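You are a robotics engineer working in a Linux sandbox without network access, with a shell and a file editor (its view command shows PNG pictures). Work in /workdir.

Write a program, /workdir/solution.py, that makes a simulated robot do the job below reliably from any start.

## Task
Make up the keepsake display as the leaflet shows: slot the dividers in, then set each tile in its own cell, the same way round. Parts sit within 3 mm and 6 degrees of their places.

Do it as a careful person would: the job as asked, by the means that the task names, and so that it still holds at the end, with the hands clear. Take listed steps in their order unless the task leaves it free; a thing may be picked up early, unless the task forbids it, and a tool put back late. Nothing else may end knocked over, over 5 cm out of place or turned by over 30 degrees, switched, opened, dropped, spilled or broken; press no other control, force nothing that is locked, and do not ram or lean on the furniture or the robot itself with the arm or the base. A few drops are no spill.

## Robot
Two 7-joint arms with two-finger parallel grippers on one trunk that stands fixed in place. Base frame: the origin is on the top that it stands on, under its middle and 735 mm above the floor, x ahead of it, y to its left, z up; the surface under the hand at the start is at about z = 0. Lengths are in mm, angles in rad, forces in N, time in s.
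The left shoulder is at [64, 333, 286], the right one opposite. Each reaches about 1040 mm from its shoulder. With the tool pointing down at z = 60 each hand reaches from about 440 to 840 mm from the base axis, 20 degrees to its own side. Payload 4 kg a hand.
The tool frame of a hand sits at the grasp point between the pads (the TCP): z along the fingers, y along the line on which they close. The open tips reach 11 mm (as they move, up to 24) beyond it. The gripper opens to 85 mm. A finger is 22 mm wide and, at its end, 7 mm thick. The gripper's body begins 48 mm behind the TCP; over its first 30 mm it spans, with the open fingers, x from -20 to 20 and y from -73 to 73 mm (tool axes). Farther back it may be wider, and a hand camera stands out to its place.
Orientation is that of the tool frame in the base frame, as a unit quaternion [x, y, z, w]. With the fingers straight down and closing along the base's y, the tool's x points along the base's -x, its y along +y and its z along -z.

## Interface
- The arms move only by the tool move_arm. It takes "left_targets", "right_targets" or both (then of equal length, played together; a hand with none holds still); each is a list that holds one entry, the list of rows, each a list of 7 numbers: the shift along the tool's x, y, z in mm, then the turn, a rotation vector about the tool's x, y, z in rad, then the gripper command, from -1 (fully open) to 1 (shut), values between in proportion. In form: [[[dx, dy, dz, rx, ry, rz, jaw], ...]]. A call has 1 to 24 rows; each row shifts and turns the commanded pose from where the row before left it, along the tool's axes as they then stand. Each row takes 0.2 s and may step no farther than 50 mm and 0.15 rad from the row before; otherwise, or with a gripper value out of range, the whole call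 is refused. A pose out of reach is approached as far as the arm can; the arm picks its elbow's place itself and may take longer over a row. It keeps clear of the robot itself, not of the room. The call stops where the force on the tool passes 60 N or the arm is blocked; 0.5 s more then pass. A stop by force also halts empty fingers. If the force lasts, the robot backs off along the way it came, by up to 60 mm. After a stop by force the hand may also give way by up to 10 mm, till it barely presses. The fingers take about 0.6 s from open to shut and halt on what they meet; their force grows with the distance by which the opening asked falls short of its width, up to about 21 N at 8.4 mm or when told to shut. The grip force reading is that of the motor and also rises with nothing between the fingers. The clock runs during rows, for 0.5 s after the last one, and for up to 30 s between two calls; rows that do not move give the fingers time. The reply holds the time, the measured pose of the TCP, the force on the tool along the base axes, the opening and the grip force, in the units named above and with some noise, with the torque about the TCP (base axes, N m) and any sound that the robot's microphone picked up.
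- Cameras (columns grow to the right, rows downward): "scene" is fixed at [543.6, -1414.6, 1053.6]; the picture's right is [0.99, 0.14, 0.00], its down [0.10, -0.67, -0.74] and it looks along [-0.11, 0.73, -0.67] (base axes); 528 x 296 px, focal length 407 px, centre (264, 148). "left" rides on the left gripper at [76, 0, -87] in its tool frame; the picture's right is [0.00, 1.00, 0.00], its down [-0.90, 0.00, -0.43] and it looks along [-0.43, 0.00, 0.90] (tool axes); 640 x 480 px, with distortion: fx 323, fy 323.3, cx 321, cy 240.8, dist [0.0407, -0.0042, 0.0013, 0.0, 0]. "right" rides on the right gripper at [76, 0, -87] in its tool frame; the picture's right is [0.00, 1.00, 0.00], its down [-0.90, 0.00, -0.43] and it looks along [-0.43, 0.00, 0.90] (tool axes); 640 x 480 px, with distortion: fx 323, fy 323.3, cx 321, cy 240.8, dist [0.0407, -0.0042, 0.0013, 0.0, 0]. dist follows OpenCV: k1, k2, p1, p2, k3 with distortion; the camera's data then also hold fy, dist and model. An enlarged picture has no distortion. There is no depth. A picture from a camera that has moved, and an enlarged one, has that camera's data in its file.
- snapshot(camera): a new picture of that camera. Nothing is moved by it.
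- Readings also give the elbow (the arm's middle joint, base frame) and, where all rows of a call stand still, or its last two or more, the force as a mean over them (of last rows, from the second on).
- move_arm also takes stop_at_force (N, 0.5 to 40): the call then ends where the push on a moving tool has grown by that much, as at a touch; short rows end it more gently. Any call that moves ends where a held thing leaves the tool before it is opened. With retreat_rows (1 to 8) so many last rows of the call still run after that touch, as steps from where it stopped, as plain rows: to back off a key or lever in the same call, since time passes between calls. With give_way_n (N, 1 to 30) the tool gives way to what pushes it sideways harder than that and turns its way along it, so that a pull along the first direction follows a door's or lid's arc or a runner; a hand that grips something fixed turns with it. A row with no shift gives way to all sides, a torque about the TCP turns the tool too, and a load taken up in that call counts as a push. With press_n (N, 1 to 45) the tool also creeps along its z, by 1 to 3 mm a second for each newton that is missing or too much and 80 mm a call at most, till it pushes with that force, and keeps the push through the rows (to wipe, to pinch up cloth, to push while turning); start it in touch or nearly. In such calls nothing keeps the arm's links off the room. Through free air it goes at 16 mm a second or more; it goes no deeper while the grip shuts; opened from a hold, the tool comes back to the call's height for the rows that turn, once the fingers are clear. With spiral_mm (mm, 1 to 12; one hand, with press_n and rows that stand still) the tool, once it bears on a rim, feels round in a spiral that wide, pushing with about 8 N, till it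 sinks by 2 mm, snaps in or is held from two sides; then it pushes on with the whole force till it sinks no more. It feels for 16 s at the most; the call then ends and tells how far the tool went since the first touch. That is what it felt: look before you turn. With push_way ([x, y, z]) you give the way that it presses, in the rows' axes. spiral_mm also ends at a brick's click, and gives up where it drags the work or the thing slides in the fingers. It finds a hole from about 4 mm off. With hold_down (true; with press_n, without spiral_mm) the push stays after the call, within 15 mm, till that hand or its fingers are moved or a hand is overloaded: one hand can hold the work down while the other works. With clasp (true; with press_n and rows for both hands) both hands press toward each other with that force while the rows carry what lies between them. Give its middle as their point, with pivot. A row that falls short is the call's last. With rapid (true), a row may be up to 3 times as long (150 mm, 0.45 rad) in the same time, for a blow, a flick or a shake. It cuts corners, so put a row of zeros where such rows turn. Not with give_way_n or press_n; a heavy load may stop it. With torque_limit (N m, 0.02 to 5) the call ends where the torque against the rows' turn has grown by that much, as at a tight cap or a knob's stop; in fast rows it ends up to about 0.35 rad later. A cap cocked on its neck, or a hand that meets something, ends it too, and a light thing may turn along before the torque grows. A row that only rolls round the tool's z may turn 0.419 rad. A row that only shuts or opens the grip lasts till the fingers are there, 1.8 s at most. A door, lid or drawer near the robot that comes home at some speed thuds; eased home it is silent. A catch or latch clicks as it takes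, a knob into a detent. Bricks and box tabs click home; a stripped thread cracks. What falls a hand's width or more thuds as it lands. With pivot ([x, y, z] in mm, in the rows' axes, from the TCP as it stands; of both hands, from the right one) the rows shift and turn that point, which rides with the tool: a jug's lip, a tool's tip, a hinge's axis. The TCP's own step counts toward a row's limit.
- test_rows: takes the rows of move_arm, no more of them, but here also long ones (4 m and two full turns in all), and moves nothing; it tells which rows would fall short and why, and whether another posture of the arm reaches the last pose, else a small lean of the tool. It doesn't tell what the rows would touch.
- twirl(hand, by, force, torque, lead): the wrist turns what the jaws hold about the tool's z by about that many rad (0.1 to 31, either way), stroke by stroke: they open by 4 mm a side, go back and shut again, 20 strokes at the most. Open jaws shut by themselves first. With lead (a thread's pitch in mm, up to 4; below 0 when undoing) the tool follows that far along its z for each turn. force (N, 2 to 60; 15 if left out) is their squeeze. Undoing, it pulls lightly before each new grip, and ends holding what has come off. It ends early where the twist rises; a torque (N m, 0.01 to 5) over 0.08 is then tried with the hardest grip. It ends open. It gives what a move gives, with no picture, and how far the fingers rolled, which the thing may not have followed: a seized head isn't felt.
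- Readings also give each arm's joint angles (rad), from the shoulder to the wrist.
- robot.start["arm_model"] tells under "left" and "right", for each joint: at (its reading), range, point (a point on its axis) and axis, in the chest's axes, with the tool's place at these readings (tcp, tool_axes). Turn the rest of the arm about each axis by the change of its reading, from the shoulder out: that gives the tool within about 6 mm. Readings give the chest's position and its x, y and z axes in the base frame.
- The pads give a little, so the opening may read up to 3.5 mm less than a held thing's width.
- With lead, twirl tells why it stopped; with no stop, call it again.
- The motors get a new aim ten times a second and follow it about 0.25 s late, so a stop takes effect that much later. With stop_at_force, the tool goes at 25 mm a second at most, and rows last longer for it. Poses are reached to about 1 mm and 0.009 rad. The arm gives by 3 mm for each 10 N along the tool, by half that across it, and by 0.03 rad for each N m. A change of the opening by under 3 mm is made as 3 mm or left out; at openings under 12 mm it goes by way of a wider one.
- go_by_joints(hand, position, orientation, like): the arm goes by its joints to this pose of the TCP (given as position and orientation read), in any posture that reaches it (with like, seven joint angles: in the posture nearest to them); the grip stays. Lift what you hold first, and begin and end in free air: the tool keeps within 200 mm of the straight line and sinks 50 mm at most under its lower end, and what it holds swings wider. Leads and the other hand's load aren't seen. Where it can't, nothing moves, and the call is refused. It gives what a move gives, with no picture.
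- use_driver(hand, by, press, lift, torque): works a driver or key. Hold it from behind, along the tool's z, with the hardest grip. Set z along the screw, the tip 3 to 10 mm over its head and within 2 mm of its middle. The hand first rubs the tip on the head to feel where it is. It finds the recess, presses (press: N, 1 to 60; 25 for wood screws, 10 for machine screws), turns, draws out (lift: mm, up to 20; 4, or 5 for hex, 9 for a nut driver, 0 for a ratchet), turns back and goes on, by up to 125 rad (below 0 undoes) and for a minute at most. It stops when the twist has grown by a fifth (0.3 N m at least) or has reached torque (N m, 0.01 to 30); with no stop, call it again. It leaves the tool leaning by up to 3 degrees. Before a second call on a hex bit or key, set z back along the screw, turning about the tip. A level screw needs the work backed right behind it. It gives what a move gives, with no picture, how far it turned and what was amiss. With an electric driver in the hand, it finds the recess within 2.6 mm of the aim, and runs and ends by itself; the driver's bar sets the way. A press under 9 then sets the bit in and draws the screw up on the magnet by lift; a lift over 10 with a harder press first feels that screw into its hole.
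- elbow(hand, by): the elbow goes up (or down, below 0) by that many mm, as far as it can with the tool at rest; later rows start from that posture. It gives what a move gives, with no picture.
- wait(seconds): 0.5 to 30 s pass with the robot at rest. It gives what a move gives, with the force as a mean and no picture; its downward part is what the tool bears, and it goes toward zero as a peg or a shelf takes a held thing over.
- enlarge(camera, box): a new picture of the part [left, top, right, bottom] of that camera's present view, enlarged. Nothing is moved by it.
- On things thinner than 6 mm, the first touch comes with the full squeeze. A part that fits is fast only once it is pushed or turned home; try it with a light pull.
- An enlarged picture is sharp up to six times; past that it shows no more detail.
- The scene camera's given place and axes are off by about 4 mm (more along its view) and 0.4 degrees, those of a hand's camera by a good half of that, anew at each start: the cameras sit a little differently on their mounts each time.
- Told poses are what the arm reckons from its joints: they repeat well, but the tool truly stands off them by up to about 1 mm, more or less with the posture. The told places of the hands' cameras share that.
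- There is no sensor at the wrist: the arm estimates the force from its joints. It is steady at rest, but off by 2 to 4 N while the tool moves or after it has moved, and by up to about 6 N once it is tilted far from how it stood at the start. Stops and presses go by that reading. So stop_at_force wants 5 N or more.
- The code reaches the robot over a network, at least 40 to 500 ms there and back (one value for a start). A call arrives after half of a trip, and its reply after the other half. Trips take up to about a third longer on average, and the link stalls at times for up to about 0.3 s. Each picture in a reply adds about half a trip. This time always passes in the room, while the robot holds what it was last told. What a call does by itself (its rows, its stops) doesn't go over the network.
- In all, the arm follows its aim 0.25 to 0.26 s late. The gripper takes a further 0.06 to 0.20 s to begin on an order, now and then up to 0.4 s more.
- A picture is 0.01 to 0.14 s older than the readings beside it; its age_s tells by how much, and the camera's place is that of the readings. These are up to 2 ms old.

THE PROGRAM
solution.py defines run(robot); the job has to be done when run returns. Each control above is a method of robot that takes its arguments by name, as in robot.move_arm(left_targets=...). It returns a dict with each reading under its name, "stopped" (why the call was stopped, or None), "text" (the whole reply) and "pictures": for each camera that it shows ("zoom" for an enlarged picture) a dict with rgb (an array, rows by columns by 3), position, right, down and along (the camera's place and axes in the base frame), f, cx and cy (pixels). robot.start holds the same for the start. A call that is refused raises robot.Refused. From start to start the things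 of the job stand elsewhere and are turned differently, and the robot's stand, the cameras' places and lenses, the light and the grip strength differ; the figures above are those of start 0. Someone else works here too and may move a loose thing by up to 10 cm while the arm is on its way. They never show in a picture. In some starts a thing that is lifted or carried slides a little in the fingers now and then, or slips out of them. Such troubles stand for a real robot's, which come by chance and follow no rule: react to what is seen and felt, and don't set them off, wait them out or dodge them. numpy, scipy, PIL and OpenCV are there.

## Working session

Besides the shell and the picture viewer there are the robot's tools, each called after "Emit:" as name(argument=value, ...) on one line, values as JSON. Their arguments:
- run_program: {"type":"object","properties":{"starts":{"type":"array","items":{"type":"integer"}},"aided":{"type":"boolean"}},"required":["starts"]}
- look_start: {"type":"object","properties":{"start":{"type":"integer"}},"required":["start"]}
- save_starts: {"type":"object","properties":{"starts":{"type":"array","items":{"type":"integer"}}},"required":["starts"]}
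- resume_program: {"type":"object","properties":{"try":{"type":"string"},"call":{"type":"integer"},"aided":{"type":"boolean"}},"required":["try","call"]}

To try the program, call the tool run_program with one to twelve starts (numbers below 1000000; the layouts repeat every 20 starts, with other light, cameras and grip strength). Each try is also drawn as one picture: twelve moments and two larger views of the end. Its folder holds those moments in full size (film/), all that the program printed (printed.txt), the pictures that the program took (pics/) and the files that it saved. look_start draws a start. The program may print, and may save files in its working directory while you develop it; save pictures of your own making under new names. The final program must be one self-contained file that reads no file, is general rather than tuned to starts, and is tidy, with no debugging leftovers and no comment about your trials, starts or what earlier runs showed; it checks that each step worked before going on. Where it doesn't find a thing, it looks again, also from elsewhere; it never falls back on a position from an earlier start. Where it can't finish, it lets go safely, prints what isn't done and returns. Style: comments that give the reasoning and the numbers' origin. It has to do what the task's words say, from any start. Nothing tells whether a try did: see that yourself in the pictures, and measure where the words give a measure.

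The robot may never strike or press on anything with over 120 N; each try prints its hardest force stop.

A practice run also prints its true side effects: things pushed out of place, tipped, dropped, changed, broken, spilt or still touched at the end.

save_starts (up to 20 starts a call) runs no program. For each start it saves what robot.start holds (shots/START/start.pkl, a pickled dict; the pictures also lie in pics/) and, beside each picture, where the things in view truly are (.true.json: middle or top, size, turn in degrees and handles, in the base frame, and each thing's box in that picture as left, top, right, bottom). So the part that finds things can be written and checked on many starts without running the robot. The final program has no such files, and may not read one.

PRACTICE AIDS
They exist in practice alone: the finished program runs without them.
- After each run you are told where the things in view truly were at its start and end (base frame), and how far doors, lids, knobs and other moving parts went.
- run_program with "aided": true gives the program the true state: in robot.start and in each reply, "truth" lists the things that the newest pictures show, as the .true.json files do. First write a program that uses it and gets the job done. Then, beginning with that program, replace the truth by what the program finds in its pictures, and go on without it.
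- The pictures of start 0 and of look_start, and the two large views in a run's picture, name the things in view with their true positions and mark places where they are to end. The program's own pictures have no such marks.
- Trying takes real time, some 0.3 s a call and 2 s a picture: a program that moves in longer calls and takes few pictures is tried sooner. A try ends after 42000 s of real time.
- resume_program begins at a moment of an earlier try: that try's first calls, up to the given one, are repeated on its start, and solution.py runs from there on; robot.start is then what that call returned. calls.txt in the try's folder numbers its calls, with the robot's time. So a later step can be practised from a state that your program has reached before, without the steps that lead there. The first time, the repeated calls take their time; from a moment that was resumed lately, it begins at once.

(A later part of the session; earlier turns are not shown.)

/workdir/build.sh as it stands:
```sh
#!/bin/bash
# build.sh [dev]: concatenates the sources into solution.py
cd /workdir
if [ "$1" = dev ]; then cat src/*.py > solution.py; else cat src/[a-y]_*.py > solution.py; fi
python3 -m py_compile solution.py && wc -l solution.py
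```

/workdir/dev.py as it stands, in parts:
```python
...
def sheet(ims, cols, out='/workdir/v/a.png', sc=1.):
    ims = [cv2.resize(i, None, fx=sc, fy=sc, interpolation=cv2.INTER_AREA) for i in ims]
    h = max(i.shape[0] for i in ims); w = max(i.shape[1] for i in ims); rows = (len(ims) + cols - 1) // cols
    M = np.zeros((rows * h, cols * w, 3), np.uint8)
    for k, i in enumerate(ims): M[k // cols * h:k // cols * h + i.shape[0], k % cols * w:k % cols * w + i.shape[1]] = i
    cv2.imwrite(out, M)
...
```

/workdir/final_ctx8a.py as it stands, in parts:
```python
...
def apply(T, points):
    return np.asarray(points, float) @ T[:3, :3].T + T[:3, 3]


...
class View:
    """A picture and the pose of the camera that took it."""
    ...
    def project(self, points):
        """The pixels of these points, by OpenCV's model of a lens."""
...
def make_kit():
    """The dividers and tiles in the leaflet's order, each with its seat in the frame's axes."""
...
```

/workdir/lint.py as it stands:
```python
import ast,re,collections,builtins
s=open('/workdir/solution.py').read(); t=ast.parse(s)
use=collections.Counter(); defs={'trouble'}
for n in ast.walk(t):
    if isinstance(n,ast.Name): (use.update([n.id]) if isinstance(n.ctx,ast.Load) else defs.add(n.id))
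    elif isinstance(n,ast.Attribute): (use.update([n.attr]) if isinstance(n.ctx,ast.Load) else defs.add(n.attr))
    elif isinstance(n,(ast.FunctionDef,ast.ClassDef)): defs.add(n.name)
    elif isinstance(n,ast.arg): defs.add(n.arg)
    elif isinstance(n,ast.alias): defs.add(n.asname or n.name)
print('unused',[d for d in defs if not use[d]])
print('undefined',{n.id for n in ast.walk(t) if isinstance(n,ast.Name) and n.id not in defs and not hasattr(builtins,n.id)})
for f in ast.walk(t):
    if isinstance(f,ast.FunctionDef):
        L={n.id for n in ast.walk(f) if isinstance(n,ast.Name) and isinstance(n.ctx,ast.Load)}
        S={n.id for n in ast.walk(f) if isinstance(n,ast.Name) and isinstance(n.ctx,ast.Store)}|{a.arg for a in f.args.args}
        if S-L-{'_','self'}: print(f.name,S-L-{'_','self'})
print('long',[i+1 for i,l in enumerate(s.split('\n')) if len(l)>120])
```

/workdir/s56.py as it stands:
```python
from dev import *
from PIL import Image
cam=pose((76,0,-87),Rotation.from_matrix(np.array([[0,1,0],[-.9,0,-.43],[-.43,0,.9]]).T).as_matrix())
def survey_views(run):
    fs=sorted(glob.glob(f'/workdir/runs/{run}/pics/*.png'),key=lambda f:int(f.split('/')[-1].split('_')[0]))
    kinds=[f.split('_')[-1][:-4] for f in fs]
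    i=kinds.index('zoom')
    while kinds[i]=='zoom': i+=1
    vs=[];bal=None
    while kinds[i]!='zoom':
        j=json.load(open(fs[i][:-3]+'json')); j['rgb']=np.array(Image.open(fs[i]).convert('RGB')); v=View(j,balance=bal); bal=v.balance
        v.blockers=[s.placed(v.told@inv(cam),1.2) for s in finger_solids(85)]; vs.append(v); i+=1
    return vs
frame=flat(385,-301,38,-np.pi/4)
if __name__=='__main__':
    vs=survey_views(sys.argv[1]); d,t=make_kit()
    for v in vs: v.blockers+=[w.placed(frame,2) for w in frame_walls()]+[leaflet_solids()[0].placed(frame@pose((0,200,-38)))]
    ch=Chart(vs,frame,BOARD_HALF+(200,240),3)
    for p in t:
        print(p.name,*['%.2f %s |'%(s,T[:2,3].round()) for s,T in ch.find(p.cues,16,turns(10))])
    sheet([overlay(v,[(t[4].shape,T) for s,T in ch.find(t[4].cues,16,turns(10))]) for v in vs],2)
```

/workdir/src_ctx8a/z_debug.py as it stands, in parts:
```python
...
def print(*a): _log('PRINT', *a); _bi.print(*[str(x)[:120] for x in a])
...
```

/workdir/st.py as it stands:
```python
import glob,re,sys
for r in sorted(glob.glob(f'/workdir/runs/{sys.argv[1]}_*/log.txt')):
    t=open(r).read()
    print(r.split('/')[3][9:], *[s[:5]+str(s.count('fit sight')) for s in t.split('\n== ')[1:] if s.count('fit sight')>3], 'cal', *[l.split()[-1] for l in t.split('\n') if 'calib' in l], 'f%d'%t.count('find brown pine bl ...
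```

```bash
cd /workdir && cat > s60.py <<'E'
from dev import *
import os
rows=[]
for n in sorted(int(x) for x in os.listdir('shots')):
    if n<218: continue
    s=pickle.load(open(f'shots/{n}/start.pkl','rb')); r=[n]
    for c in ('right','left','scene'):
        v=View(s['pictures'][c]); g=v.image.mean(2)
        b=255*v.balance
        noise=np.median(np.abs(cv2.Laplacian(g,-1)))/np.median(g)
        gx=np.abs(cv2.Sobel(cv2.GaussianBlur(g,(0,0),.6),-1,1,0)); gy=np.abs(cv2.Sobel(cv2.GaussianBlur(g,(0,0),2),-1,1,0))
        r+=[b[1],np.log(b[0]/b[2]),noise,np.percentile(gx,99.7)/np.percentile(gy,99.7)]
    rows.append(r)
A=np.array(rows)
for k,name in enumerate([c+' '+m for c in ('right','left','scene') for m in ('ceiling','cast','noise','sharp')]):
    o=np.argsort(A[:,k+1]); f=lambda i:'%d:%.2f'%(A[i,0],A[i,k+1])
    print(name,*map(f,o[:5]),'... med %.2f ...'%np.median(A[:,k+1]),*map(f,o[-4:]))
E
python3 s60.py
```

```text
right ceiling 218:0.71 246:1.00 235:1.08 220:1.08 236:1.23 ... med 1.93 ... 293:3.41 260:3.52 237:4.01 283:4.77
right cast 275:-0.42 285:-0.40 283:-0.32 230:-0.32 242:-0.31 ... med -0.08 ... 240:0.23 289:0.26 256:0.29 248:0.49
right noise 258:0.01 312:0.01 246:0.02 263:0.02 291:0.02 ... med 0.03 ... 277:0.06 257:0.06 296:0.06 303:0.07
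right sharp 225:1.62 267:1.63 240:1.65 307:1.67 221:1.67 ... med 1.88 ... 308:2.14 227:2.15 245:2.15 261:2.18
left ceiling 235:0.90 255:1.06 243:1.10 245:1.16 294:1.18 ... med 1.93 ... 309:3.64 300:3.64 256:3.76 314:4.60
left cast 319:-0.49 273:-0.40 261:-0.35 246:-0.34 301:-0.31 ... med -0.10 ... 297:0.13 248:0.16 233:0.22 272:0.33
left noise 290:0.02 243:0.02 244:0.02 252:0.02 227:0.02 ... med 0.03 ... 284:0.06 232:0.06 269:0.06 300:0.07
left sharp 277:1.59 261:1.72 292:1.77 282:1.77 280:1.79 ... med 2.18 ... 258:2.56 303:2.56 218:2.57 268:2.58
scene ceiling 313:1.23 272:1.30 251:1.39 292:1.41 263:1.44 ... med 1.95 ... 314:3.31 247:3.76 297:4.01 291:5.13
scene cast 292:-0.61 246:-0.51 270:-0.44 261:-0.34 280:-0.34 ... med -0.12 ... 256:0.15 225:0.15 235:0.19 310:0.22
scene noise 276:0.01 288:0.02 268:0.02 253:0.02 317:0.02 ... med 0.03 ... 241:0.06 247:0.07 280:0.07 291:0.08
scene sharp 268:1.72 300:1.95 314:1.97 315:1.98 279:2.03 ... med 2.35 ... 259:2.73 280:2.76 291:2.80 260:2.80
```

```bash
cd /workdir && rm -rf src_ctx8b && cp -r src src_ctx8b
```

```text
(no output)
```

Emit:
run_program(starts=[218,235,246,283,314,248,275,319,291,292,277,225])

```text
start 218: the program ran to its end; ended at 997 s after 540 calls; force stops 0; side effects: none; picture: runs/035_start218/film.png
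truly, at the start (base frame, mm): long divider middle [110.0, -187.0, 21.0], turned -45.0 degrees; long divider middle [159.0, -138.0, 21.0], turned -45.0 degrees; short divider middle [209.0, -88.0, 21.0], turned -45.0 degrees; short divider middle [258.0, -39.0, 21.0], turned -45.0 degrees; cotton reel tile middle [466.0, -618.0, 27.0], turned -164.0 degrees; wooden house tile middle [610.0, -414.0, 26.0], turned 40.0 degrees; thimble tile middle [666.0, -460.0, 27.0], turned -88.0 degrees; wooden star tile middle [573.0, -361.0, 26.0], turned -45.0 degrees; holiday photo tile middle [315.0, -490.0, 23.0], turned 69.0 degrees; wooden heart tile middle [614.0, -658.0, 26.0], turned -94.0 degrees; paper rose tile middle [792.0, -457.0, 22.0], turned -14.0 degrees; toy block tile middle [538.0, -524.0, 26.0], turned -135.0 degrees; party cork tile middle [474.0, -419.0, 29.0], turned -155.0 degrees; keepsake display leaflet middle [575.0, -111.0, 133.0], turned -45.0 degrees; keepsake frame middle [385.0, -301.0, 24.0], turned -45.0 degrees; project board middle [385.0, -301.0, 10.0], turned -45.0 degrees
truly, at the end (base frame, mm): long divider middle [406.0, -279.0, 26.0], turned -45.0 degrees; long divider middle [364.0, -321.0, 26.0], turned -45.0 degrees; short divider middle [357.0, -273.0, 26.0], turned 45.0 degrees; short divider middle [413.0, -328.0, 26.0], turned 45.0 degrees; cotton reel tile middle [376.0, -214.0, 33.0], turned 135.0 degrees; wooden house tile middle [425.0, -262.0, 31.0], turned -45.0 degrees; thimble tile middle [471.0, -308.0, 32.0], turned -45.0 degrees; wooden star tile middle [337.0, -253.0, 31.0], turned -45.0 degrees; holiday photo tile middle [386.0, -300.0, 31.0], turned -45.0 degrees; wooden heart tile middle [432.0, -348.0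, 31.0], turned -45.0 degrees; paper rose tile middle [299.0, -291.0, 31.0], turned -45.0 degrees; toy block tile middle [346.0, -339.0, 31.0], turned -45.0 degrees; party cork tile middle [394.0, -387.0, 34.0], turned 135.0 degrees
Trying again: the right hand did not arrive (stopped in row 5 (right hand): the held thing left the tool; the commanded 
Trying again: the short divider has to be taken another way.
The display is made up.

start 235: the program ran to its end; ended at 687 s after 463 calls; force stops 0; side effects: none; picture: runs/035_start235/film.png
truly, at the start (base frame, mm): long divider middle [110.0, -187.0, 21.0], turned -45.0 degrees; long divider middle [159.0, -138.0, 21.0], turned -45.0 degrees; short divider middle [209.0, -88.0, 21.0], turned -45.0 degrees; short divider middle [258.0, -39.0, 21.0], turned -45.0 degrees; cotton reel tile middle [431.0, -586.0, 26.0], turned 61.0 degrees; wooden house tile middle [701.0, -392.0, 26.0], turned -78.0 degrees; thimble tile middle [610.0, -590.0, 27.0], turned 137.0 degrees; wooden star tile middle [595.0, -345.0, 26.0], turned -18.0 degrees; holiday photo tile middle [539.0, -540.0, 26.0], turned 89.0 degrees; wooden heart tile middle [225.0, -450.0, 17.0], turned -8.0 degrees; paper rose tile middle [791.0, -515.0, 22.0], turned -22.0 degrees; toy block tile middle [613.0, -462.0, 26.0], turned 83.0 degrees; party cork tile middle [507.0, -402.0, 29.0], turned 105.0 degrees; keepsake frame middle [385.0, -301.0, 24.0], turned -45.0 degrees; keepsake display leaflet middle [575.0, -111.0, 133.0], turned -45.0 degrees; project board middle [385.0, -301.0, 10.0], turned -45.0 degrees
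truly, at the end (base frame, mm): long divider middle [406.0, -279.0, 26.0], turned -45.0 degrees; long divider middle [364.0, -321.0, 26.0], turned -45.0 degrees; short divider middle [357.0, -272.0, 26.0], turned 45.0 degrees; short divider middle [413.0, -328.0, 26.0], turned 45.0 degrees; cotton reel tile middle [377.0, -214.0, 33.0], turned 135.0 degrees; wooden house tile middle [424.0, -260.0, 31.0], turned -45.0 degrees; thimble tile middle [471.0, -308.0, 32.0], turned 136.0 degrees; wooden star tile middle [338.0, -252.0, 31.0], turned -45.0 degrees; holiday photo tile middle [386.0, -299.0, 31.0], turned -45.0 degrees; wooden heart tile middle [432.0, -347.0, 31.0], turned -44.0 degrees; paper rose tile middle [298.0, -291.0, 31.0], turned -45.0 degrees; toy block tile middle [346.0, -339.0, 31.0], turned 135.0 degrees; party cork tile middle [394.0, -386.0, 34.0], turned 135.0 degrees
Trying again: the right hand did not arrive (stopped in row 3 (right hand): the held thing left the tool; the commanded 
The display is made up.

start 246: the program ran to its end; ended at 610 s after 434 calls; force stops 0; side effects: none; picture: runs/035_start246/film.png
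truly, at the start (base frame, mm): long divider middle [110.0, -187.0, 21.0], turned -45.0 degrees; long divider middle [159.0, -138.0, 21.0], turned -45.0 degrees; short divider middle [209.0, -88.0, 21.0], turned -45.0 degrees; short divider middle [258.0, -39.0, 21.0], turned -45.0 degrees; cotton reel tile middle [309.0, -466.0, 26.0], turned 162.0 degrees; wooden house tile middle [719.0, -395.0, 24.0], turned -180.0 degrees; thimble tile middle [680.0, -578.0, 27.0], turned 5.0 degrees; wooden star tile middle [580.0, -344.0, 26.0], turned -13.0 degrees; holiday photo tile middle [426.0, -612.0, 22.0], turned -5.0 degrees; wooden heart tile middle [603.0, -693.0, 24.0], turned -139.0 degrees; paper rose tile middle [787.0, -452.0, 22.0], turned 117.0 degrees; toy block tile middle [605.0, -464.0, 26.0], turned -68.0 degrees; party cork tile middle [494.0, -424.0, 29.0], turned -79.0 degrees; keepsake display leaflet middle [575.0, -111.0, 133.0], turned -45.0 degrees; keepsake frame middle [385.0, -301.0, 24.0], turned -45.0 degrees; project board middle [385.0, -301.0, 10.0], turned -45.0 degrees
truly, at the end (base frame, mm): long divider middle [407.0, -279.0, 26.0], turned -45.0 degrees; long divider middle [364.0, -322.0, 26.0], turned -45.0 degrees; short divider middle [413.0, -328.0, 26.0], turned -135.0 degrees; short divider middle [357.0, -273.0, 26.0], turned 45.0 degrees; cotton reel tile middle [376.0, -214.0, 33.0], turned 135.0 degrees; wooden house tile middle [424.0, -261.0, 31.0], turned -46.0 degrees; thimble tile middle [471.0, -309.0, 32.0], turned -45.0 degrees; wooden star tile middle [338.0, -253.0, 31.0], turned -46.0 degrees; holiday photo tile middle [385.0, -300.0, 31.0], turned -45.0 degrees; wooden heart tile middle [433.0, -348.0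, 31.0], turned -45.0 degrees; paper rose tile middle [299.0, -291.0, 31.0], turned -45.0 degrees; toy block tile middle [346.0, -340.0, 31.0], turned -45.0 degrees; party cork tile middle [394.0, -387.0, 34.0], turned 135.0 degrees
The display is made up.

start 283: the program ran to its end; ended at 735 s after 465 calls; force stops 0; side effects: none; picture: runs/035_start283/film.png
truly, at the start (base frame, mm): long divider middle [110.0, -187.0, 21.0], turned -45.0 degrees; long divider middle [159.0, -138.0, 21.0], turned -45.0 degrees; short divider middle [209.0, -88.0, 21.0], turned -45.0 degrees; short divider middle [258.0, -39.0, 21.0], turned -45.0 degrees; cotton reel tile middle [254.0, -490.0, 19.0], turned 131.0 degrees; wooden house tile middle [643.0, -431.0, 26.0], turned -45.0 degrees; thimble tile middle [677.0, -525.0, 27.0], turned -88.0 degrees; wooden star tile middle [604.0, -356.0, 26.0], turned -140.0 degrees; holiday photo tile middle [478.0, -566.0, 26.0], turned -64.0 degrees; wooden heart tile middle [619.0, -659.0, 26.0], turned 149.0 degrees; paper rose tile middle [763.0, -459.0, 26.0], turned -110.0 degrees; toy block tile middle [556.0, -459.0, 26.0], turned 117.0 degrees; party cork tile middle [487.0, -216.0, 29.0], turned 144.0 degrees; keepsake display leaflet middle [575.0, -111.0, 133.0], turned -45.0 degrees; keepsake frame middle [385.0, -301.0, 24.0], turned -45.0 degrees; project board middle [385.0, -301.0, 10.0], turned -45.0 degrees
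truly, at the end (base frame, mm): long divider middle [407.0, -279.0, 26.0], turned -45.0 degrees; long divider middle [364.0, -321.0, 26.0], turned -45.0 degrees; short divider middle [358.0, -272.0, 26.0], turned 45.0 degrees; short divider middle [413.0, -328.0, 26.0], turned 45.0 degrees; cotton reel tile middle [377.0, -213.0, 33.0], turned 135.0 degrees; wooden house tile middle [424.0, -261.0, 31.0], turned -45.0 degrees; thimble tile middle [472.0, -308.0, 32.0], turned -45.0 degrees; wooden star tile middle [338.0, -252.0, 31.0], turned -45.0 degrees; holiday photo tile middle [386.0, -300.0, 31.0], turned -45.0 degrees; wooden heart tile middle [433.0, -347.0, 31.0], turned -45.0 degrees; paper rose tile middle [300.0, -292.0, 31.0], turned -45.0 degrees; toy block tile middle [347.0, -338.0, 31.0], turned 135.0 degrees; party cork tile middle [394.0, -386.0, 34.0], turned -44.0 degrees
Trying again: the star has moved.
The display is made up.

start 314: the program ran to its end; ended at 676 s after 439 calls; force stops 0; side effects: none; picture: runs/035_start314/film.png
truly, at the start (base frame, mm): long divider middle [110.0, -187.0, 21.0], turned -45.0 degrees; long divider middle [159.0, -138.0, 21.0], turned -45.0 degrees; short divider middle [209.0, -88.0, 21.0], turned -45.0 degrees; short divider middle [258.0, -39.0, 21.0], turned -45.0 degrees; cotton reel tile middle [378.0, -622.0, 19.0], turned -131.0 degrees; wooden house tile middle [682.0, -404.0, 26.0], turned 57.0 degrees; thimble tile middle [685.0, -618.0, 24.0], turned -29.0 degrees; wooden star tile middle [527.0, -409.0, 26.0], turned 63.0 degrees; holiday photo tile middle [290.0, -437.0, 26.0], turned -7.0 degrees; wooden heart tile middle [515.0, -680.0, 23.0],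 turned -112.0 degrees; paper rose tile middle [599.0, -583.0, 26.0], turned -149.0 degrees; toy block tile middle [810.0, -481.0, 23.0], turned -168.0 degrees; party cork tile middle [486.0, -500.0, 29.0], turned -85.0 degrees; keepsake display leaflet middle [575.0, -111.0, 133.0], turned -45.0 degrees; keepsake frame middle [385.0, -301.0, 24.0], turned -45.0 degrees; project board middle [385.0, -301.0, 10.0], turned -45.0 degrees
truly, at the end (base frame, mm): long divider middle [407.0, -279.0, 26.0], turned -45.0 degrees; long divider middle [365.0, -322.0, 26.0], turned -45.0 degrees; short divider middle [358.0, -273.0, 26.0], turned 45.0 degrees; short divider middle [413.0, -328.0, 26.0], turned 45.0 degrees; cotton reel tile middle [376.0, -214.0, 33.0], turned 134.0 degrees; wooden house tile middle [424.0, -261.0, 31.0], turned -45.0 degrees; thimble tile middle [472.0, -309.0, 32.0], turned -45.0 degrees; wooden star tile middle [338.0, -253.0, 31.0], turned -45.0 degrees; holiday photo tile middle [385.0, -300.0, 31.0], turned -45.0 degrees; wooden heart tile middle [434.0, -348.0, 31.0], turned -45.0 degrees; paper rose tile middle [300.0, -292.0, 31.0], turned -45.0 degrees; toy block tile middle [348.0, -339.0, 31.0], turned -45.0 degrees; party cork tile middle [394.0, -387.0, 34.0], turned -45.0 degrees
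Trying again: the cork is not where it was seen.
The display is made up.

start 248: the program ran to its end; ended at 624 s after 433 calls; force stops 0; side effects: none; picture: runs/035_start248/film.png
truly, at the start (base frame, mm): long divider middle [110.0, -187.0, 21.0], turned -45.0 degrees; long divider middle [159.0, -138.0, 21.0], turned -45.0 degrees; short divider middle [209.0, -88.0, 21.0], turned -45.0 degrees; short divider middle [258.0, -39.0, 21.0], turned -45.0 degrees; cotton reel tile middle [491.0, -522.0, 28.0], turned 70.0 degrees; wooden house tile middle [747.0, -542.0, 25.0], turned -25.0 degrees; thimble tile middle [706.0, -418.0, 27.0], turned -40.0 degrees; wooden star tile middle [573.0, -361.0, 26.0], turned -45.0 degrees; holiday photo tile middle [494.0, -646.0, 25.0], turned 161.0 degrees; wooden heart tile middle [596.0, -702.0, 24.0], turned -166.0 degrees; paper rose tile middle [785.0, -458.0, 23.0], turned -103.0 degrees; toy block tile middle [610.0, -472.0, 26.0], turned -144.0 degrees; party cork tile middle [509.0, -424.0, 29.0], turned -45.0 degrees; keepsake display leaflet middle [575.0, -111.0, 133.0], turned -45.0 degrees; keepsake frame middle [385.0, -301.0, 24.0], turned -45.0 degrees; project board middle [385.0, -301.0, 10.0], turned -45.0 degrees
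truly, at the end (base frame, mm): long divider middle [408.0, -279.0, 26.0], turned -45.0 degrees; long divider middle [365.0, -322.0, 26.0], turned -45.0 degrees; short divider middle [359.0, -273.0, 26.0], turned 45.0 degrees; short divider middle [414.0, -328.0, 26.0], turned 45.0 degrees; cotton reel tile middle [378.0, -214.0, 33.0], turned 135.0 degrees; wooden house tile middle [425.0, -261.0, 31.0], turned -45.0 degrees; thimble tile middle [473.0, -309.0, 32.0], turned -45.0 degrees; wooden star tile middle [339.0, -254.0, 31.0], turned -45.0 degrees; holiday photo tile middle [386.0, -301.0, 31.0], turned -45.0 degrees; wooden heart tile middle [434.0, -348.0, 31.0], turned -45.0 degrees; paper rose tile middle [301.0, -292.0, 31.0], turned -45.0 degrees; toy block tile middle [347.0, -340.0, 31.0], turned -45.0 degrees; party cork tile middle [395.0, -386.0, 34.0], turned -45.0 degrees
The display is made up.

start 275: the program ran to its end; ended at 641 s after 445 calls; force stops 0; side effects: none; picture: runs/035_start275/film.png
truly, at the start (base frame, mm): long divider middle [110.0, -187.0, 21.0], turned -45.0 degrees; long divider middle [159.0, -138.0, 21.0], turned -45.0 degrees; short divider middle [209.0, -88.0, 21.0], turned -45.0 degrees; short divider middle [258.0, -39.0, 21.0], turned -45.0 degrees; cotton reel tile middle [431.0, -586.0, 26.0], turned 61.0 degrees; wooden house tile middle [701.0, -392.0, 26.0], turned -78.0 degrees; thimble tile middle [610.0, -590.0, 27.0], turned 137.0 degrees; wooden star tile middle [595.0, -345.0, 26.0], turned -18.0 degrees; holiday photo tile middle [539.0, -540.0, 26.0], turned 89.0 degrees; wooden heart tile middle [225.0, -450.0, 17.0], turned -8.0 degrees; paper rose tile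 middle [791.0, -515.0, 22.0], turned -22.0 degrees; toy block tile middle [613.0, -462.0, 26.0], turned 83.0 degrees; party cork tile middle [507.0, -402.0, 29.0], turned 105.0 degrees; keepsake display leaflet middle [575.0, -111.0, 133.0], turned -45.0 degrees; keepsake frame middle [385.0, -301.0, 24.0], turned -45.0 degrees; project board middle [385.0, -301.0, 10.0], turned -45.0 degrees
truly, at the end (base frame, mm): long divider middle [407.0, -279.0, 26.0], turned -45.0 degrees; long divider middle [365.0, -321.0, 26.0], turned -45.0 degrees; short divider middle [413.0, -328.0, 26.0], turned -135.0 degrees; short divider middle [358.0, -272.0, 26.0], turned 45.0 degrees; cotton reel tile middle [377.0, -214.0, 33.0], turned 134.0 degrees; wooden house tile middle [425.0, -261.0, 31.0], turned -45.0 degrees; thimble tile middle [472.0, -309.0, 32.0], turned 135.0 degrees; wooden star tile middle [339.0, -253.0, 31.0], turned -45.0 degrees; holiday photo tile middle [385.0, -300.0, 31.0], turned -45.0 degrees; wooden heart tile middle [434.0, -348.0, 31.0], turned -45.0 degrees; paper rose tile middle [300.0, -292.0, 31.0], turned -45.0 degrees; toy block tile middle [347.0, -339.0, 31.0], turned 135.0 degrees; party cork tile middle [394.0, -386.0, 34.0], turned 135.0 degrees
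The display is made up.

start 319: the program ran to its end; ended at 722 s after 457 calls; force stops 0; side effects: none; picture: runs/035_start319/film.png
truly, at the start (base frame, mm): long divider middle [110.0, -187.0, 21.0], turned -45.0 degrees; long divider middle [159.0, -138.0, 21.0], turned -45.0 degrees; short divider middle [209.0, -88.0, 21.0], turned -45.0 degrees; short divider middle [258.0, -39.0, 21.0], turned -45.0 degrees; cotton reel tile middle [334.0, -608.0, 19.0], turned 94.0 degrees; wooden house tile middle [655.0, -596.0, 26.0], turned -127.0 degrees; thimble tile middle [585.0, -482.0, 27.0], turned 14.0 degrees; wooden star tile middle [593.0, -347.0, 26.0], turned 82.0 degrees; holiday photo tile middle [272.0, -531.0, 17.0], turned 179.0 degrees; wooden heart tile middle [552.0, -700.0, 25.0], turned 105.0 degrees; paper rose tile middle [743.0, -412.0, 22.0], turned -134.0 degrees; toy block tile middle [730.0, -523.0, 26.0], turned -107.0 degrees; party cork tile middle [493.0, -425.0, 29.0], turned -127.0 degrees; keepsake display leaflet middle [592.0, -118.0, 133.0], turned -44.0 degrees; keepsake frame middle [385.0, -301.0, 24.0], turned -45.0 degrees; project board middle [385.0, -301.0, 10.0], turned -45.0 degrees
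truly, at the end (base frame, mm): long divider middle [406.0, -280.0, 26.0], turned -45.0 degrees; long divider middle [364.0, -322.0, 26.0], turned -45.0 degrees; short divider middle [357.0, -273.0, 26.0], turned 45.0 degrees; short divider middle [412.0, -328.0, 26.0], turned 45.0 degrees; cotton reel tile middle [376.0, -215.0, 33.0], turned -46.0 degrees; wooden house tile middle [425.0, -262.0, 31.0], turned -45.0 degrees; thimble tile middle [471.0, -309.0, 32.0], turned 135.0 degrees; wooden star tile middle [337.0, -253.0, 31.0], turned -45.0 degrees; holiday photo tile middle [385.0, -301.0, 31.0], turned -45.0 degrees; wooden heart tile middle [433.0, -348.0, 31.0], turned -45.0 degrees; paper rose tile middle [299.0, -293.0, 31.0], turned -45.0 degrees; toy block tile middle [346.0, -339.0, 31.0], turned 135.0 degrees; party cork tile middle [394.0, -387.0, 34.0], turned -45.0 degrees
The display is made up.

start 291: the program ran to its end; ended at 622 s after 439 calls; force stops 0; side effects: none; picture: runs/035_start291/film.png
truly, at the start (base frame, mm): long divider middle [110.0, -187.0, 21.0], turned -45.0 degrees; long divider middle [159.0, -138.0, 21.0], turned -45.0 degrees; short divider middle [209.0, -88.0, 21.0], turned -45.0 degrees; short divider middle [258.0, -39.0, 21.0], turned -45.0 degrees; cotton reel tile middle [468.0, -648.0, 24.0], turned -66.0 degrees; wooden house tile middle [686.0, -416.0, 26.0], turned -50.0 degrees; thimble tile middle [760.0, -458.0, 27.0], turned 126.0 degrees; wooden star tile middle [573.0, -361.0, 26.0], turned -45.0 degrees; holiday photo tile middle [451.0, -475.0, 26.0], turned 29.0 degrees; paper rose tile middle [733.0, -535.0, 26.0], turned 130.0 degrees; toy block tile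 middle [689.0, -612.0, 23.0], turned -109.0 degrees; party cork tile middle [509.0, -424.0, 29.0], turned -45.0 degrees; keepsake display leaflet middle [575.0, -111.0, 133.0], turned -45.0 degrees; keepsake frame middle [385.0, -301.0, 24.0], turned -45.0 degrees; project board middle [385.0, -301.0, 10.0], turned -45.0 degrees
truly, at the end (base frame, mm): long divider middle [365.0, -322.0, 26.0], turned -45.0 degrees; long divider middle [407.0, -280.0, 26.0], turned -45.0 degrees; short divider middle [358.0, -273.0, 26.0], turned 45.0 degrees; short divider middle [413.0, -328.0, 26.0], turned 45.0 degrees; cotton reel tile middle [377.0, -214.0, 33.0], turned -45.0 degrees; wooden house tile middle [425.0, -262.0, 31.0], turned -45.0 degrees; thimble tile middle [471.0, -309.0, 32.0], turned -45.0 degrees; wooden star tile middle [338.0, -253.0, 31.0], turned -45.0 degrees; holiday photo tile middle [386.0, -301.0, 31.0], turned -45.0 degrees; wooden heart tile middle [433.0, -348.0, 31.0], turned -45.0 degrees; paper rose tile middle [299.0, -292.0, 31.0], turned -45.0 degrees; toy block tile middle [347.0, -339.0, 31.0], turned 135.0 degrees; party cork tile middle [394.0, -387.0, 34.0], turned -46.0 degrees
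The display is made up.

start 292: the program ran to its end; ended at 713 s after 444 calls; force stops 0; side effects: none; picture: runs/035_start292/film.png
truly, at the start (base frame, mm): long divider middle [110.0, -187.0, 21.0], turned -45.0 degrees; long divider middle [159.0, -138.0, 21.0], turned -45.0 degrees; short divider middle [209.0, -88.0, 21.0], turned -45.0 degrees; short divider middle [258.0, -39.0, 21.0], turned -45.0 degrees; cotton reel tile middle [353.0, -701.0, 19.0], turned -177.0 degrees; wooden house tile middle [746.0, -438.0, 26.0], turned 151.0 degrees; thimble tile middle [666.0, -542.0, 27.0], turned -138.0 degrees; wooden star tile middle [573.0, -361.0, 26.0], turned -45.0 degrees; holiday photo tile middle [316.0, -464.0, 25.0], turned -36.0 degrees; wooden heart tile middle [511.0, -588.0, 26.0], turned -175.0 degrees; paper rose tile middle [651.0, -407.0, 26.0], turned 97.0 degrees; toy block tile middle [598.0, -486.0, 26.0], turned 65.0 degrees; party cork tile middle [532.0, -420.0, 29.0], turned -28.0 degrees; keepsake display leaflet middle [575.0, -111.0, 133.0], turned -45.0 degrees; keepsake frame middle [385.0, -301.0, 24.0], turned -45.0 degrees; project board middle [385.0, -301.0, 10.0], turned -45.0 degrees
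truly, at the end (base frame, mm): long divider middle [365.0, -321.0, 26.0], turned -45.0 degrees; long divider middle [407.0, -279.0, 26.0], turned -45.0 degrees; short divider middle [414.0, -328.0, 26.0], turned -135.0 degrees; short divider middle [358.0, -273.0, 26.0], turned 45.0 degrees; cotton reel tile middle [377.0, -214.0, 33.0], turned -45.0 degrees; wooden house tile middle [425.0, -261.0, 31.0], turned -45.0 degrees; thimble tile middle [473.0, -308.0, 32.0], turned -45.0 degrees; wooden star tile middle [339.0, -253.0, 31.0], turned -45.0 degrees; holiday photo tile middle [386.0, -299.0, 31.0], turned -45.0 degrees; wooden heart tile middle [434.0, -347.0, 31.0], turned -45.0 degrees; paper rose tile middle [301.0, -292.0, 31.0], turned -45.0 degrees; toy block tile middle [347.0, -340.0, 31.0], turned 135.0 degrees; party cork tile middle [395.0, -386.0, 34.0], turned 136.0 degrees
The display is made up.

start 277: the program ran to its end; ended at 788 s after 448 calls; force stops 0; side effects: none; picture: runs/035_start277/film.png
truly, at the start (base frame, mm): long divider middle [110.0, -187.0, 21.0], turned -45.0 degrees; long divider middle [159.0, -138.0, 21.0], turned -45.0 degrees; short divider middle [209.0, -88.0, 21.0], turned -45.0 degrees; short divider middle [258.0, -39.0, 21.0], turned -45.0 degrees; cotton reel tile middle [247.0, -471.0, 19.0], turned -27.0 degrees; wooden house tile middle [725.0, -506.0, 26.0], turned -129.0 degrees; thimble tile middle [622.0, -458.0, 27.0], turned 22.0 degrees; wooden star tile middle [605.0, -365.0, 26.0], turned -137.0 degrees; holiday photo tile middle [604.0, -641.0, 26.0], turned 63.0 degrees; wooden heart tile middle [478.0, -655.0, 22.0], turned 32.0 degrees; paper rose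 tile middle [700.0, -376.0, 23.0], turned 119.0 degrees; toy block tile middle [788.0, -452.0, 22.0], turned -39.0 degrees; party cork tile middle [520.0, -383.0, 29.0], turned 79.0 degrees; keepsake display leaflet middle [575.0, -111.0, 133.0], turned -45.0 degrees; keepsake frame middle [385.0, -301.0, 24.0], turned -45.0 degrees; project board middle [385.0, -301.0, 10.0], turned -45.0 degrees
truly, at the end (base frame, mm): long divider middle [406.0, -279.0, 26.0], turned -45.0 degrees; long divider middle [364.0, -322.0, 26.0], turned -45.0 degrees; short divider middle [358.0, -273.0, 26.0], turned 45.0 degrees; short divider middle [413.0, -329.0, 26.0], turned 45.0 degrees; cotton reel tile middle [377.0, -214.0, 33.0], turned -45.0 degrees; wooden house tile middle [424.0, -262.0, 31.0], turned -45.0 degrees; thimble tile middle [471.0, -309.0, 32.0], turned 135.0 degrees; wooden star tile middle [338.0, -254.0, 31.0], turned -44.0 degrees; holiday photo tile middle [386.0, -302.0, 31.0], turned -45.0 degrees; wooden heart tile middle [433.0, -348.0, 31.0], turned -45.0 degrees; paper rose tile middle [300.0, -293.0, 31.0], turned -45.0 degrees; toy block tile middle [346.0, -340.0, 31.0], turned 135.0 degrees; party cork tile middle [394.0, -387.0, 34.0], turned -45.0 degrees
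Trying again: the cork is not between the fingers.
The display is made up.

start 225: the program ran to its end; ended at 930 s after 509 calls; force stops 0; side effects: none; picture: runs/035_start225/film.png
truly, at the start (base frame, mm): long divider middle [110.0, -187.0, 21.0], turned -45.0 degrees; long divider middle [159.0, -138.0, 21.0], turned -45.0 degrees; short divider middle [209.0, -88.0, 21.0], turned -45.0 degrees; short divider middle [258.0, -39.0, 21.0], turned -45.0 degrees; cotton reel tile middle [459.0, -599.0, 28.0], turned -135.0 degrees; wooden house tile middle [634.0, -607.0, 26.0], turned 54.0 degrees; thimble tile middle [691.0, -364.0, 24.0], turned 151.0 degrees; wooden star tile middle [573.0, -361.0, 26.0], turned -45.0 degrees; holiday photo tile middle [213.0, -465.0, 17.0], turned -122.0 degrees; wooden heart tile middle [439.0, -707.0, 17.0], turned -8.0 degrees; paper rose tile middle [801.0, -500.0, 22.0], turned 122.0 degrees; toy block tile middle [622.0, -496.0, 26.0], turned -126.0 degrees; party cork tile middle [509.0, -424.0, 29.0], turned -45.0 degrees; keepsake display leaflet middle [575.0, -111.0, 133.0], turned -45.0 degrees; keepsake frame middle [385.0, -301.0, 24.0], turned -45.0 degrees; project board middle [385.0, -301.0, 10.0], turned -45.0 degrees
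truly, at the end (base frame, mm): long divider middle [407.0, -280.0, 26.0], turned -45.0 degrees; long divider middle [365.0, -322.0, 26.0], turned -45.0 degrees; short divider middle [413.0, -328.0, 26.0], turned -135.0 degrees; short divider middle [358.0, -273.0, 26.0], turned 45.0 degrees; cotton reel tile middle [377.0, -215.0, 33.0], turned -45.0 degrees; wooden house tile middle [424.0, -262.0, 31.0], turned -45.0 degrees; thimble tile middle [472.0, -309.0, 32.0], turned -45.0 degrees; wooden star tile middle [338.0, -253.0, 31.0], turned -45.0 degrees; holiday photo tile middle [386.0, -300.0, 31.0], turned -45.0 degrees; wooden heart tile middle [433.0, -348.0, 31.0], turned -45.0 degrees; paper rose tile middle [300.0, -292.0, 31.0], turned -46.0 degrees; toy block tile middle [347.0, -340.0, 31.0], turned -45.0 degrees; party cork tile middle [394.0, -387.0, 34.0], turned 135.0 degrees
Trying again: the right hand did not arrive (stopped in row 5 (right hand): the held thing left the tool; the commanded 
Trying again: the right hand did not arrive (stopped in row 4 (right hand): the held thing left the tool; the commanded 
Trying again: the right hand did not arrive (stopped in row 6 (right hand): the held thing left the tool; the commanded 
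The display is made up.
```

```bash
cd /workdir; python3 st.py 035; echo; grep -B9 -A4 "not between" runs/035_start277/log.txt | cut -c1-150; echo; grep -B3 "^PRINT Trying again: the right" runs/035_start225/log.txt | cut -c1-130; grep "^==\|^PRINT Try" runs/035_start225/log.txt | cut -c1-30 | tr '\n' '|'
```

```text
218 short12 cal 0.90 0.88 f1 NS1; 225 cal 0.88 0.89 f1 NS0; 235 cal 0.87 0.89 f1 NS0; 246 cal 0.89 0.90 f1 NS0; 248 cal 0.89 0.89 f1 NS0; 275 cal 0.90 0.89 f1 NS1; 277 cal 0.88 0.90 f1 NS0; 283 long 6 short6 cal 0.90 0.90 f1 NS0; 291 long 6 cal 0.87 0.90 f1 NS0; 292 long 6 cal 0.85 0.90 f1 NS0; 314 cal 0.88 0.89 f1 NS0; 319 short6 short6 cal 0.90 0.88 f1 NS0; 
  plan right ('F', 24.0, 0.0, 'tool tilt 1')
    mv r 14 [ 517.8 -380.6   99.5] e [-1.22  0.73 -0.71] 7.2 F [-0.6  1.5  0.7] op 85.2 0.0   
   fit take [141] [ 0.47  0.61 -1.07] [-0.94  1.27 -0.24] 0.60
    mv r 2 [ 517.8 -380.8   99.5] e [-1.22  0.53 -0.71] 2.9 F [-0.5  1.6  0.7] op 39.6 0.1   
    mv r 3 [ 517.3 -382.4   77.1] e [-1.46  0.17 -0.33] 6.2 F [0.1 1.8 0.6] op 39.6 0.0   
    mv r 2 [ 518.2 -382.4   76.8] e [-0.56  0.17 -0.63] 6.2 F [-0.6  1.2  0.7] op 39.6 0.0   
    mv r 8 [ 518.9 -382.3   54.5] e [-0.39  0.38 -0.93] 5.4 F [-0.4  0.9  1.6] op 39.6 0.0 {'stop_at_force': 8}  
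    mv r 4 [ 519.2 -382.4   54.9] e [-0.09  0.28 -0.53] 6.2 F [-0.5  0.9  1.5] op 19.6 0.1   
    mv r 2 [ 519.2 -382.4   54.9] e [-0.09  0.28 -0.53] 6.2 F [-0.5  0.9  1.6] op 40.8 0.1   
PRINT Trying again: the cork is not between the fingers.
    mv l 2 [200.1 -99.  285.9] e [0.15 0.07 0.21] 3.0 F [-0.2 -2.7 -0.7] op 85.2 0.0   
    mv r 2 [ 518.3 -382.5  105. ] e [-0.99  0.18 -0.43] 4.5 F [0.6 0.6 0.2] op 40.4 0.0   
    mv r 2 [ 518.7 -382.   104.7] e [-0.59  0.68 -0.73] 6.2 F [0.7 0.5 0.3] op 85.2 0.0   
    mv r 2 [ 518.6 -382.2  160.2] e [-0.69  0.48  0.2 ] 4.5 F [ 0.2  0.7 -0.7] op 85.2 0.0   

    mv r 4 [ 458.8 -599.6   54.9] e [-0.18 -0.02  0.38] 3.6 F [-0.8  0.3  0.1] op 23.7 6.2   
    mv r 4 [ 458.3 -599.5   71.5] e [-0.68  0.08  0.98] 2.5 F [-1.3  0.4 -2. ] op 23.7 6.0 {'stop_at_force': 8}  
    mv r 14 [ 476.6 -459.   110. ] e [  98.82 -244.21   10.4 ] 1073.3 F [-0.8 -0.6 -0.5] op 20.4 0.1  stopped in row 5 (right hand
PRINT Trying again: the right hand did not arrive (stopped in row 5 (right hand): the held thing left the tool; the commanded pose
--
    mv r 4 [ 633.6 -608.1   50.7] e [-0.07 -0.96  0.11] 2.9 F [-0.8  0.5  0.3] op 22.0 10.4   
    mv r 5 [ 633.2 -607.8   66.6] e [-0.47 -0.66  0.01] 2.9 F [-0.7  0.7 -2.1] op 22.0 10.2 {'stop_at_force': 8}  
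    mv r 15 [ 611.5 -512.3  108.3] e [ 187.02 -249.92   12.77] 1360.4 F [ 0.1  0.3 -1.7] op 18.3 0.0  stopped in row 4 (right hand
PRINT Trying again: the right hand did not arrive (stopped in row 4 (right hand): the held thing left the tool; the commanded pose
--
    mv r 4 [ 623.3 -497.5   50.6] e [ 0.43 -0.26 -0.34] 0.8 F [-0.3  2.2  2.4] op 23.9 17.3   
    mv r 4 [ 623.4 -497.5   67.2] e [ 0.53 -0.26  0.26] 0.8 F [-1.6  0.9 -1.6] op 23.9 17.6 {'stop_at_force': 8}  
    mv r 13 [ 518.8 -415.4  107.1] e [170.45 -77.03  12.11] 843.0 F [ 1.  -0.2 -0.6] op 20.4 0.1  stopped in row 6 (right hand): t
PRINT Trying again: the right hand did not arrive (stopped in row 6 (right hand): the held thing left the tool; the commanded pose
== long divider real 140|== long divider real 204|== short divider real 282|== short divider real 341|== cotton reel real 429|PRINT Trying again: the right |== house real 524|PRINT Trying again: the right |== thimble real 613|== star real 660|== photo real 705|== heart real 765|== rose real 806|== toy block real 848|PRINT Trying again: the right |== cork real 937|
```

```bash
cd /workdir && sed -n '/== cork/,$p' runs/035_start277/log.txt | grep "at \[\|find teal\|PRINT" | cut -c1-150; grep -B2 "NOT SEATED" runs/035_start275/log.txt runs/035_start218/log.txt | cut -c1-160
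```

```text
    at [ 520.01 -382.76   18.89] [  -0.11   -1.4  -101.18]
PRINT Trying again: the cork is not between the fingers.
    find teal 0.70 [ 498. -453.] 85 | 0.13 [ 369. -302.] 45 | 0.09 [ 554. -690.] 55 |
    at [ 498.23 -453.62   18.33] [  -0.72    0.79 -100.74]
PRINT The display is made up.
runs/035_start275/log.txt-   fit shows_seated [128, 129] [-0.09  0.37  0.23] [1.27 0.6  0.15] 0.76
runs/035_start275/log.txt-    way grey -0.001
runs/035_start275/log.txt:PRINT NOT SEATED rose 2
--
runs/035_start218/log.txt-   fit shows_seated [39, 40, 41] [ 0.2  -0.2   0.09] [ 0.39  0.02 -0.05] 0.66
runs/035_start218/log.txt-   fit shows_seated [39, 40, 41] [-0.19 -0.12  0.44] [-1.57 -0.41  0.1 ] 0.44
runs/035_start218/log.txt:PRINT NOT SEATED long divider 3
```

```bash
cd /workdir && cat > s61.py <<'E'
from s56 import *
d,t=make_kit(); ims=[]
def last(run):
    fs=sorted(glob.glob(f'runs/{run}/pics/*_zoom.png'),key=lambda f:int(f.split('/')[-1].split('_')[0]))[-3:]
    vs=[]
    for f in fs:
        j=json.load(open(f[:-3]+'json')); j['rgb']=np.array(Image.open(f).convert('RGB')); vs.append(View(j))
    return sorted(vs,key=lambda v:np.arctan2(*(v.eye-frame[:3,3])[:2]))
A,B=last('027_start201'),last('029_start212')
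for p in (t[0],t[2],t[7],t[8]):
    for v in A+B:
        c=v.project(apply(frame@p.seat,(0,0,12)))
        ims.append(cv2.resize(cv2.getRectSubPix(v.image.astype(np.uint8),(130,130),tuple(map(float,c)))[:,:,::-1],None,fx=1.7,fy=1.7,interpolation=cv2.INTER_CUBIC))
sheet(ims,6)
E
python3 s61.py
```

```text
(no output)
```

View /workdir/v/a.png

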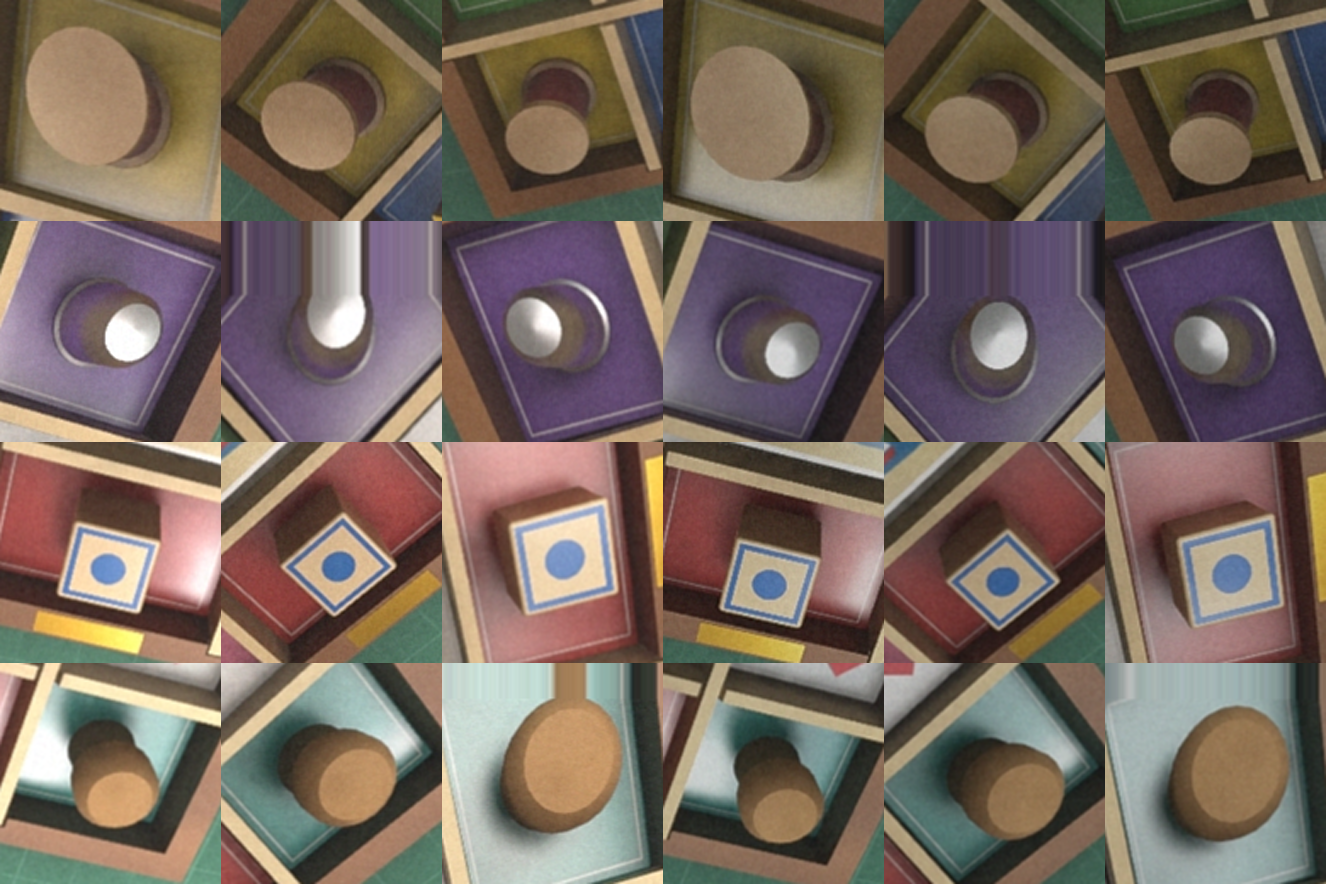

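```bash
cd /workdir && ./build.sh && python3 lint.py; grep -c "DEV\|pickle\|open(" solution.py; cp solution.py final_ctx8b.py; md5sum solution.py
```

```text
2093 solution.py
unused ['run', '_']
undefined set()
long []
0
f8749224093edc0cc48956aa3d3a741d  solution.py
```

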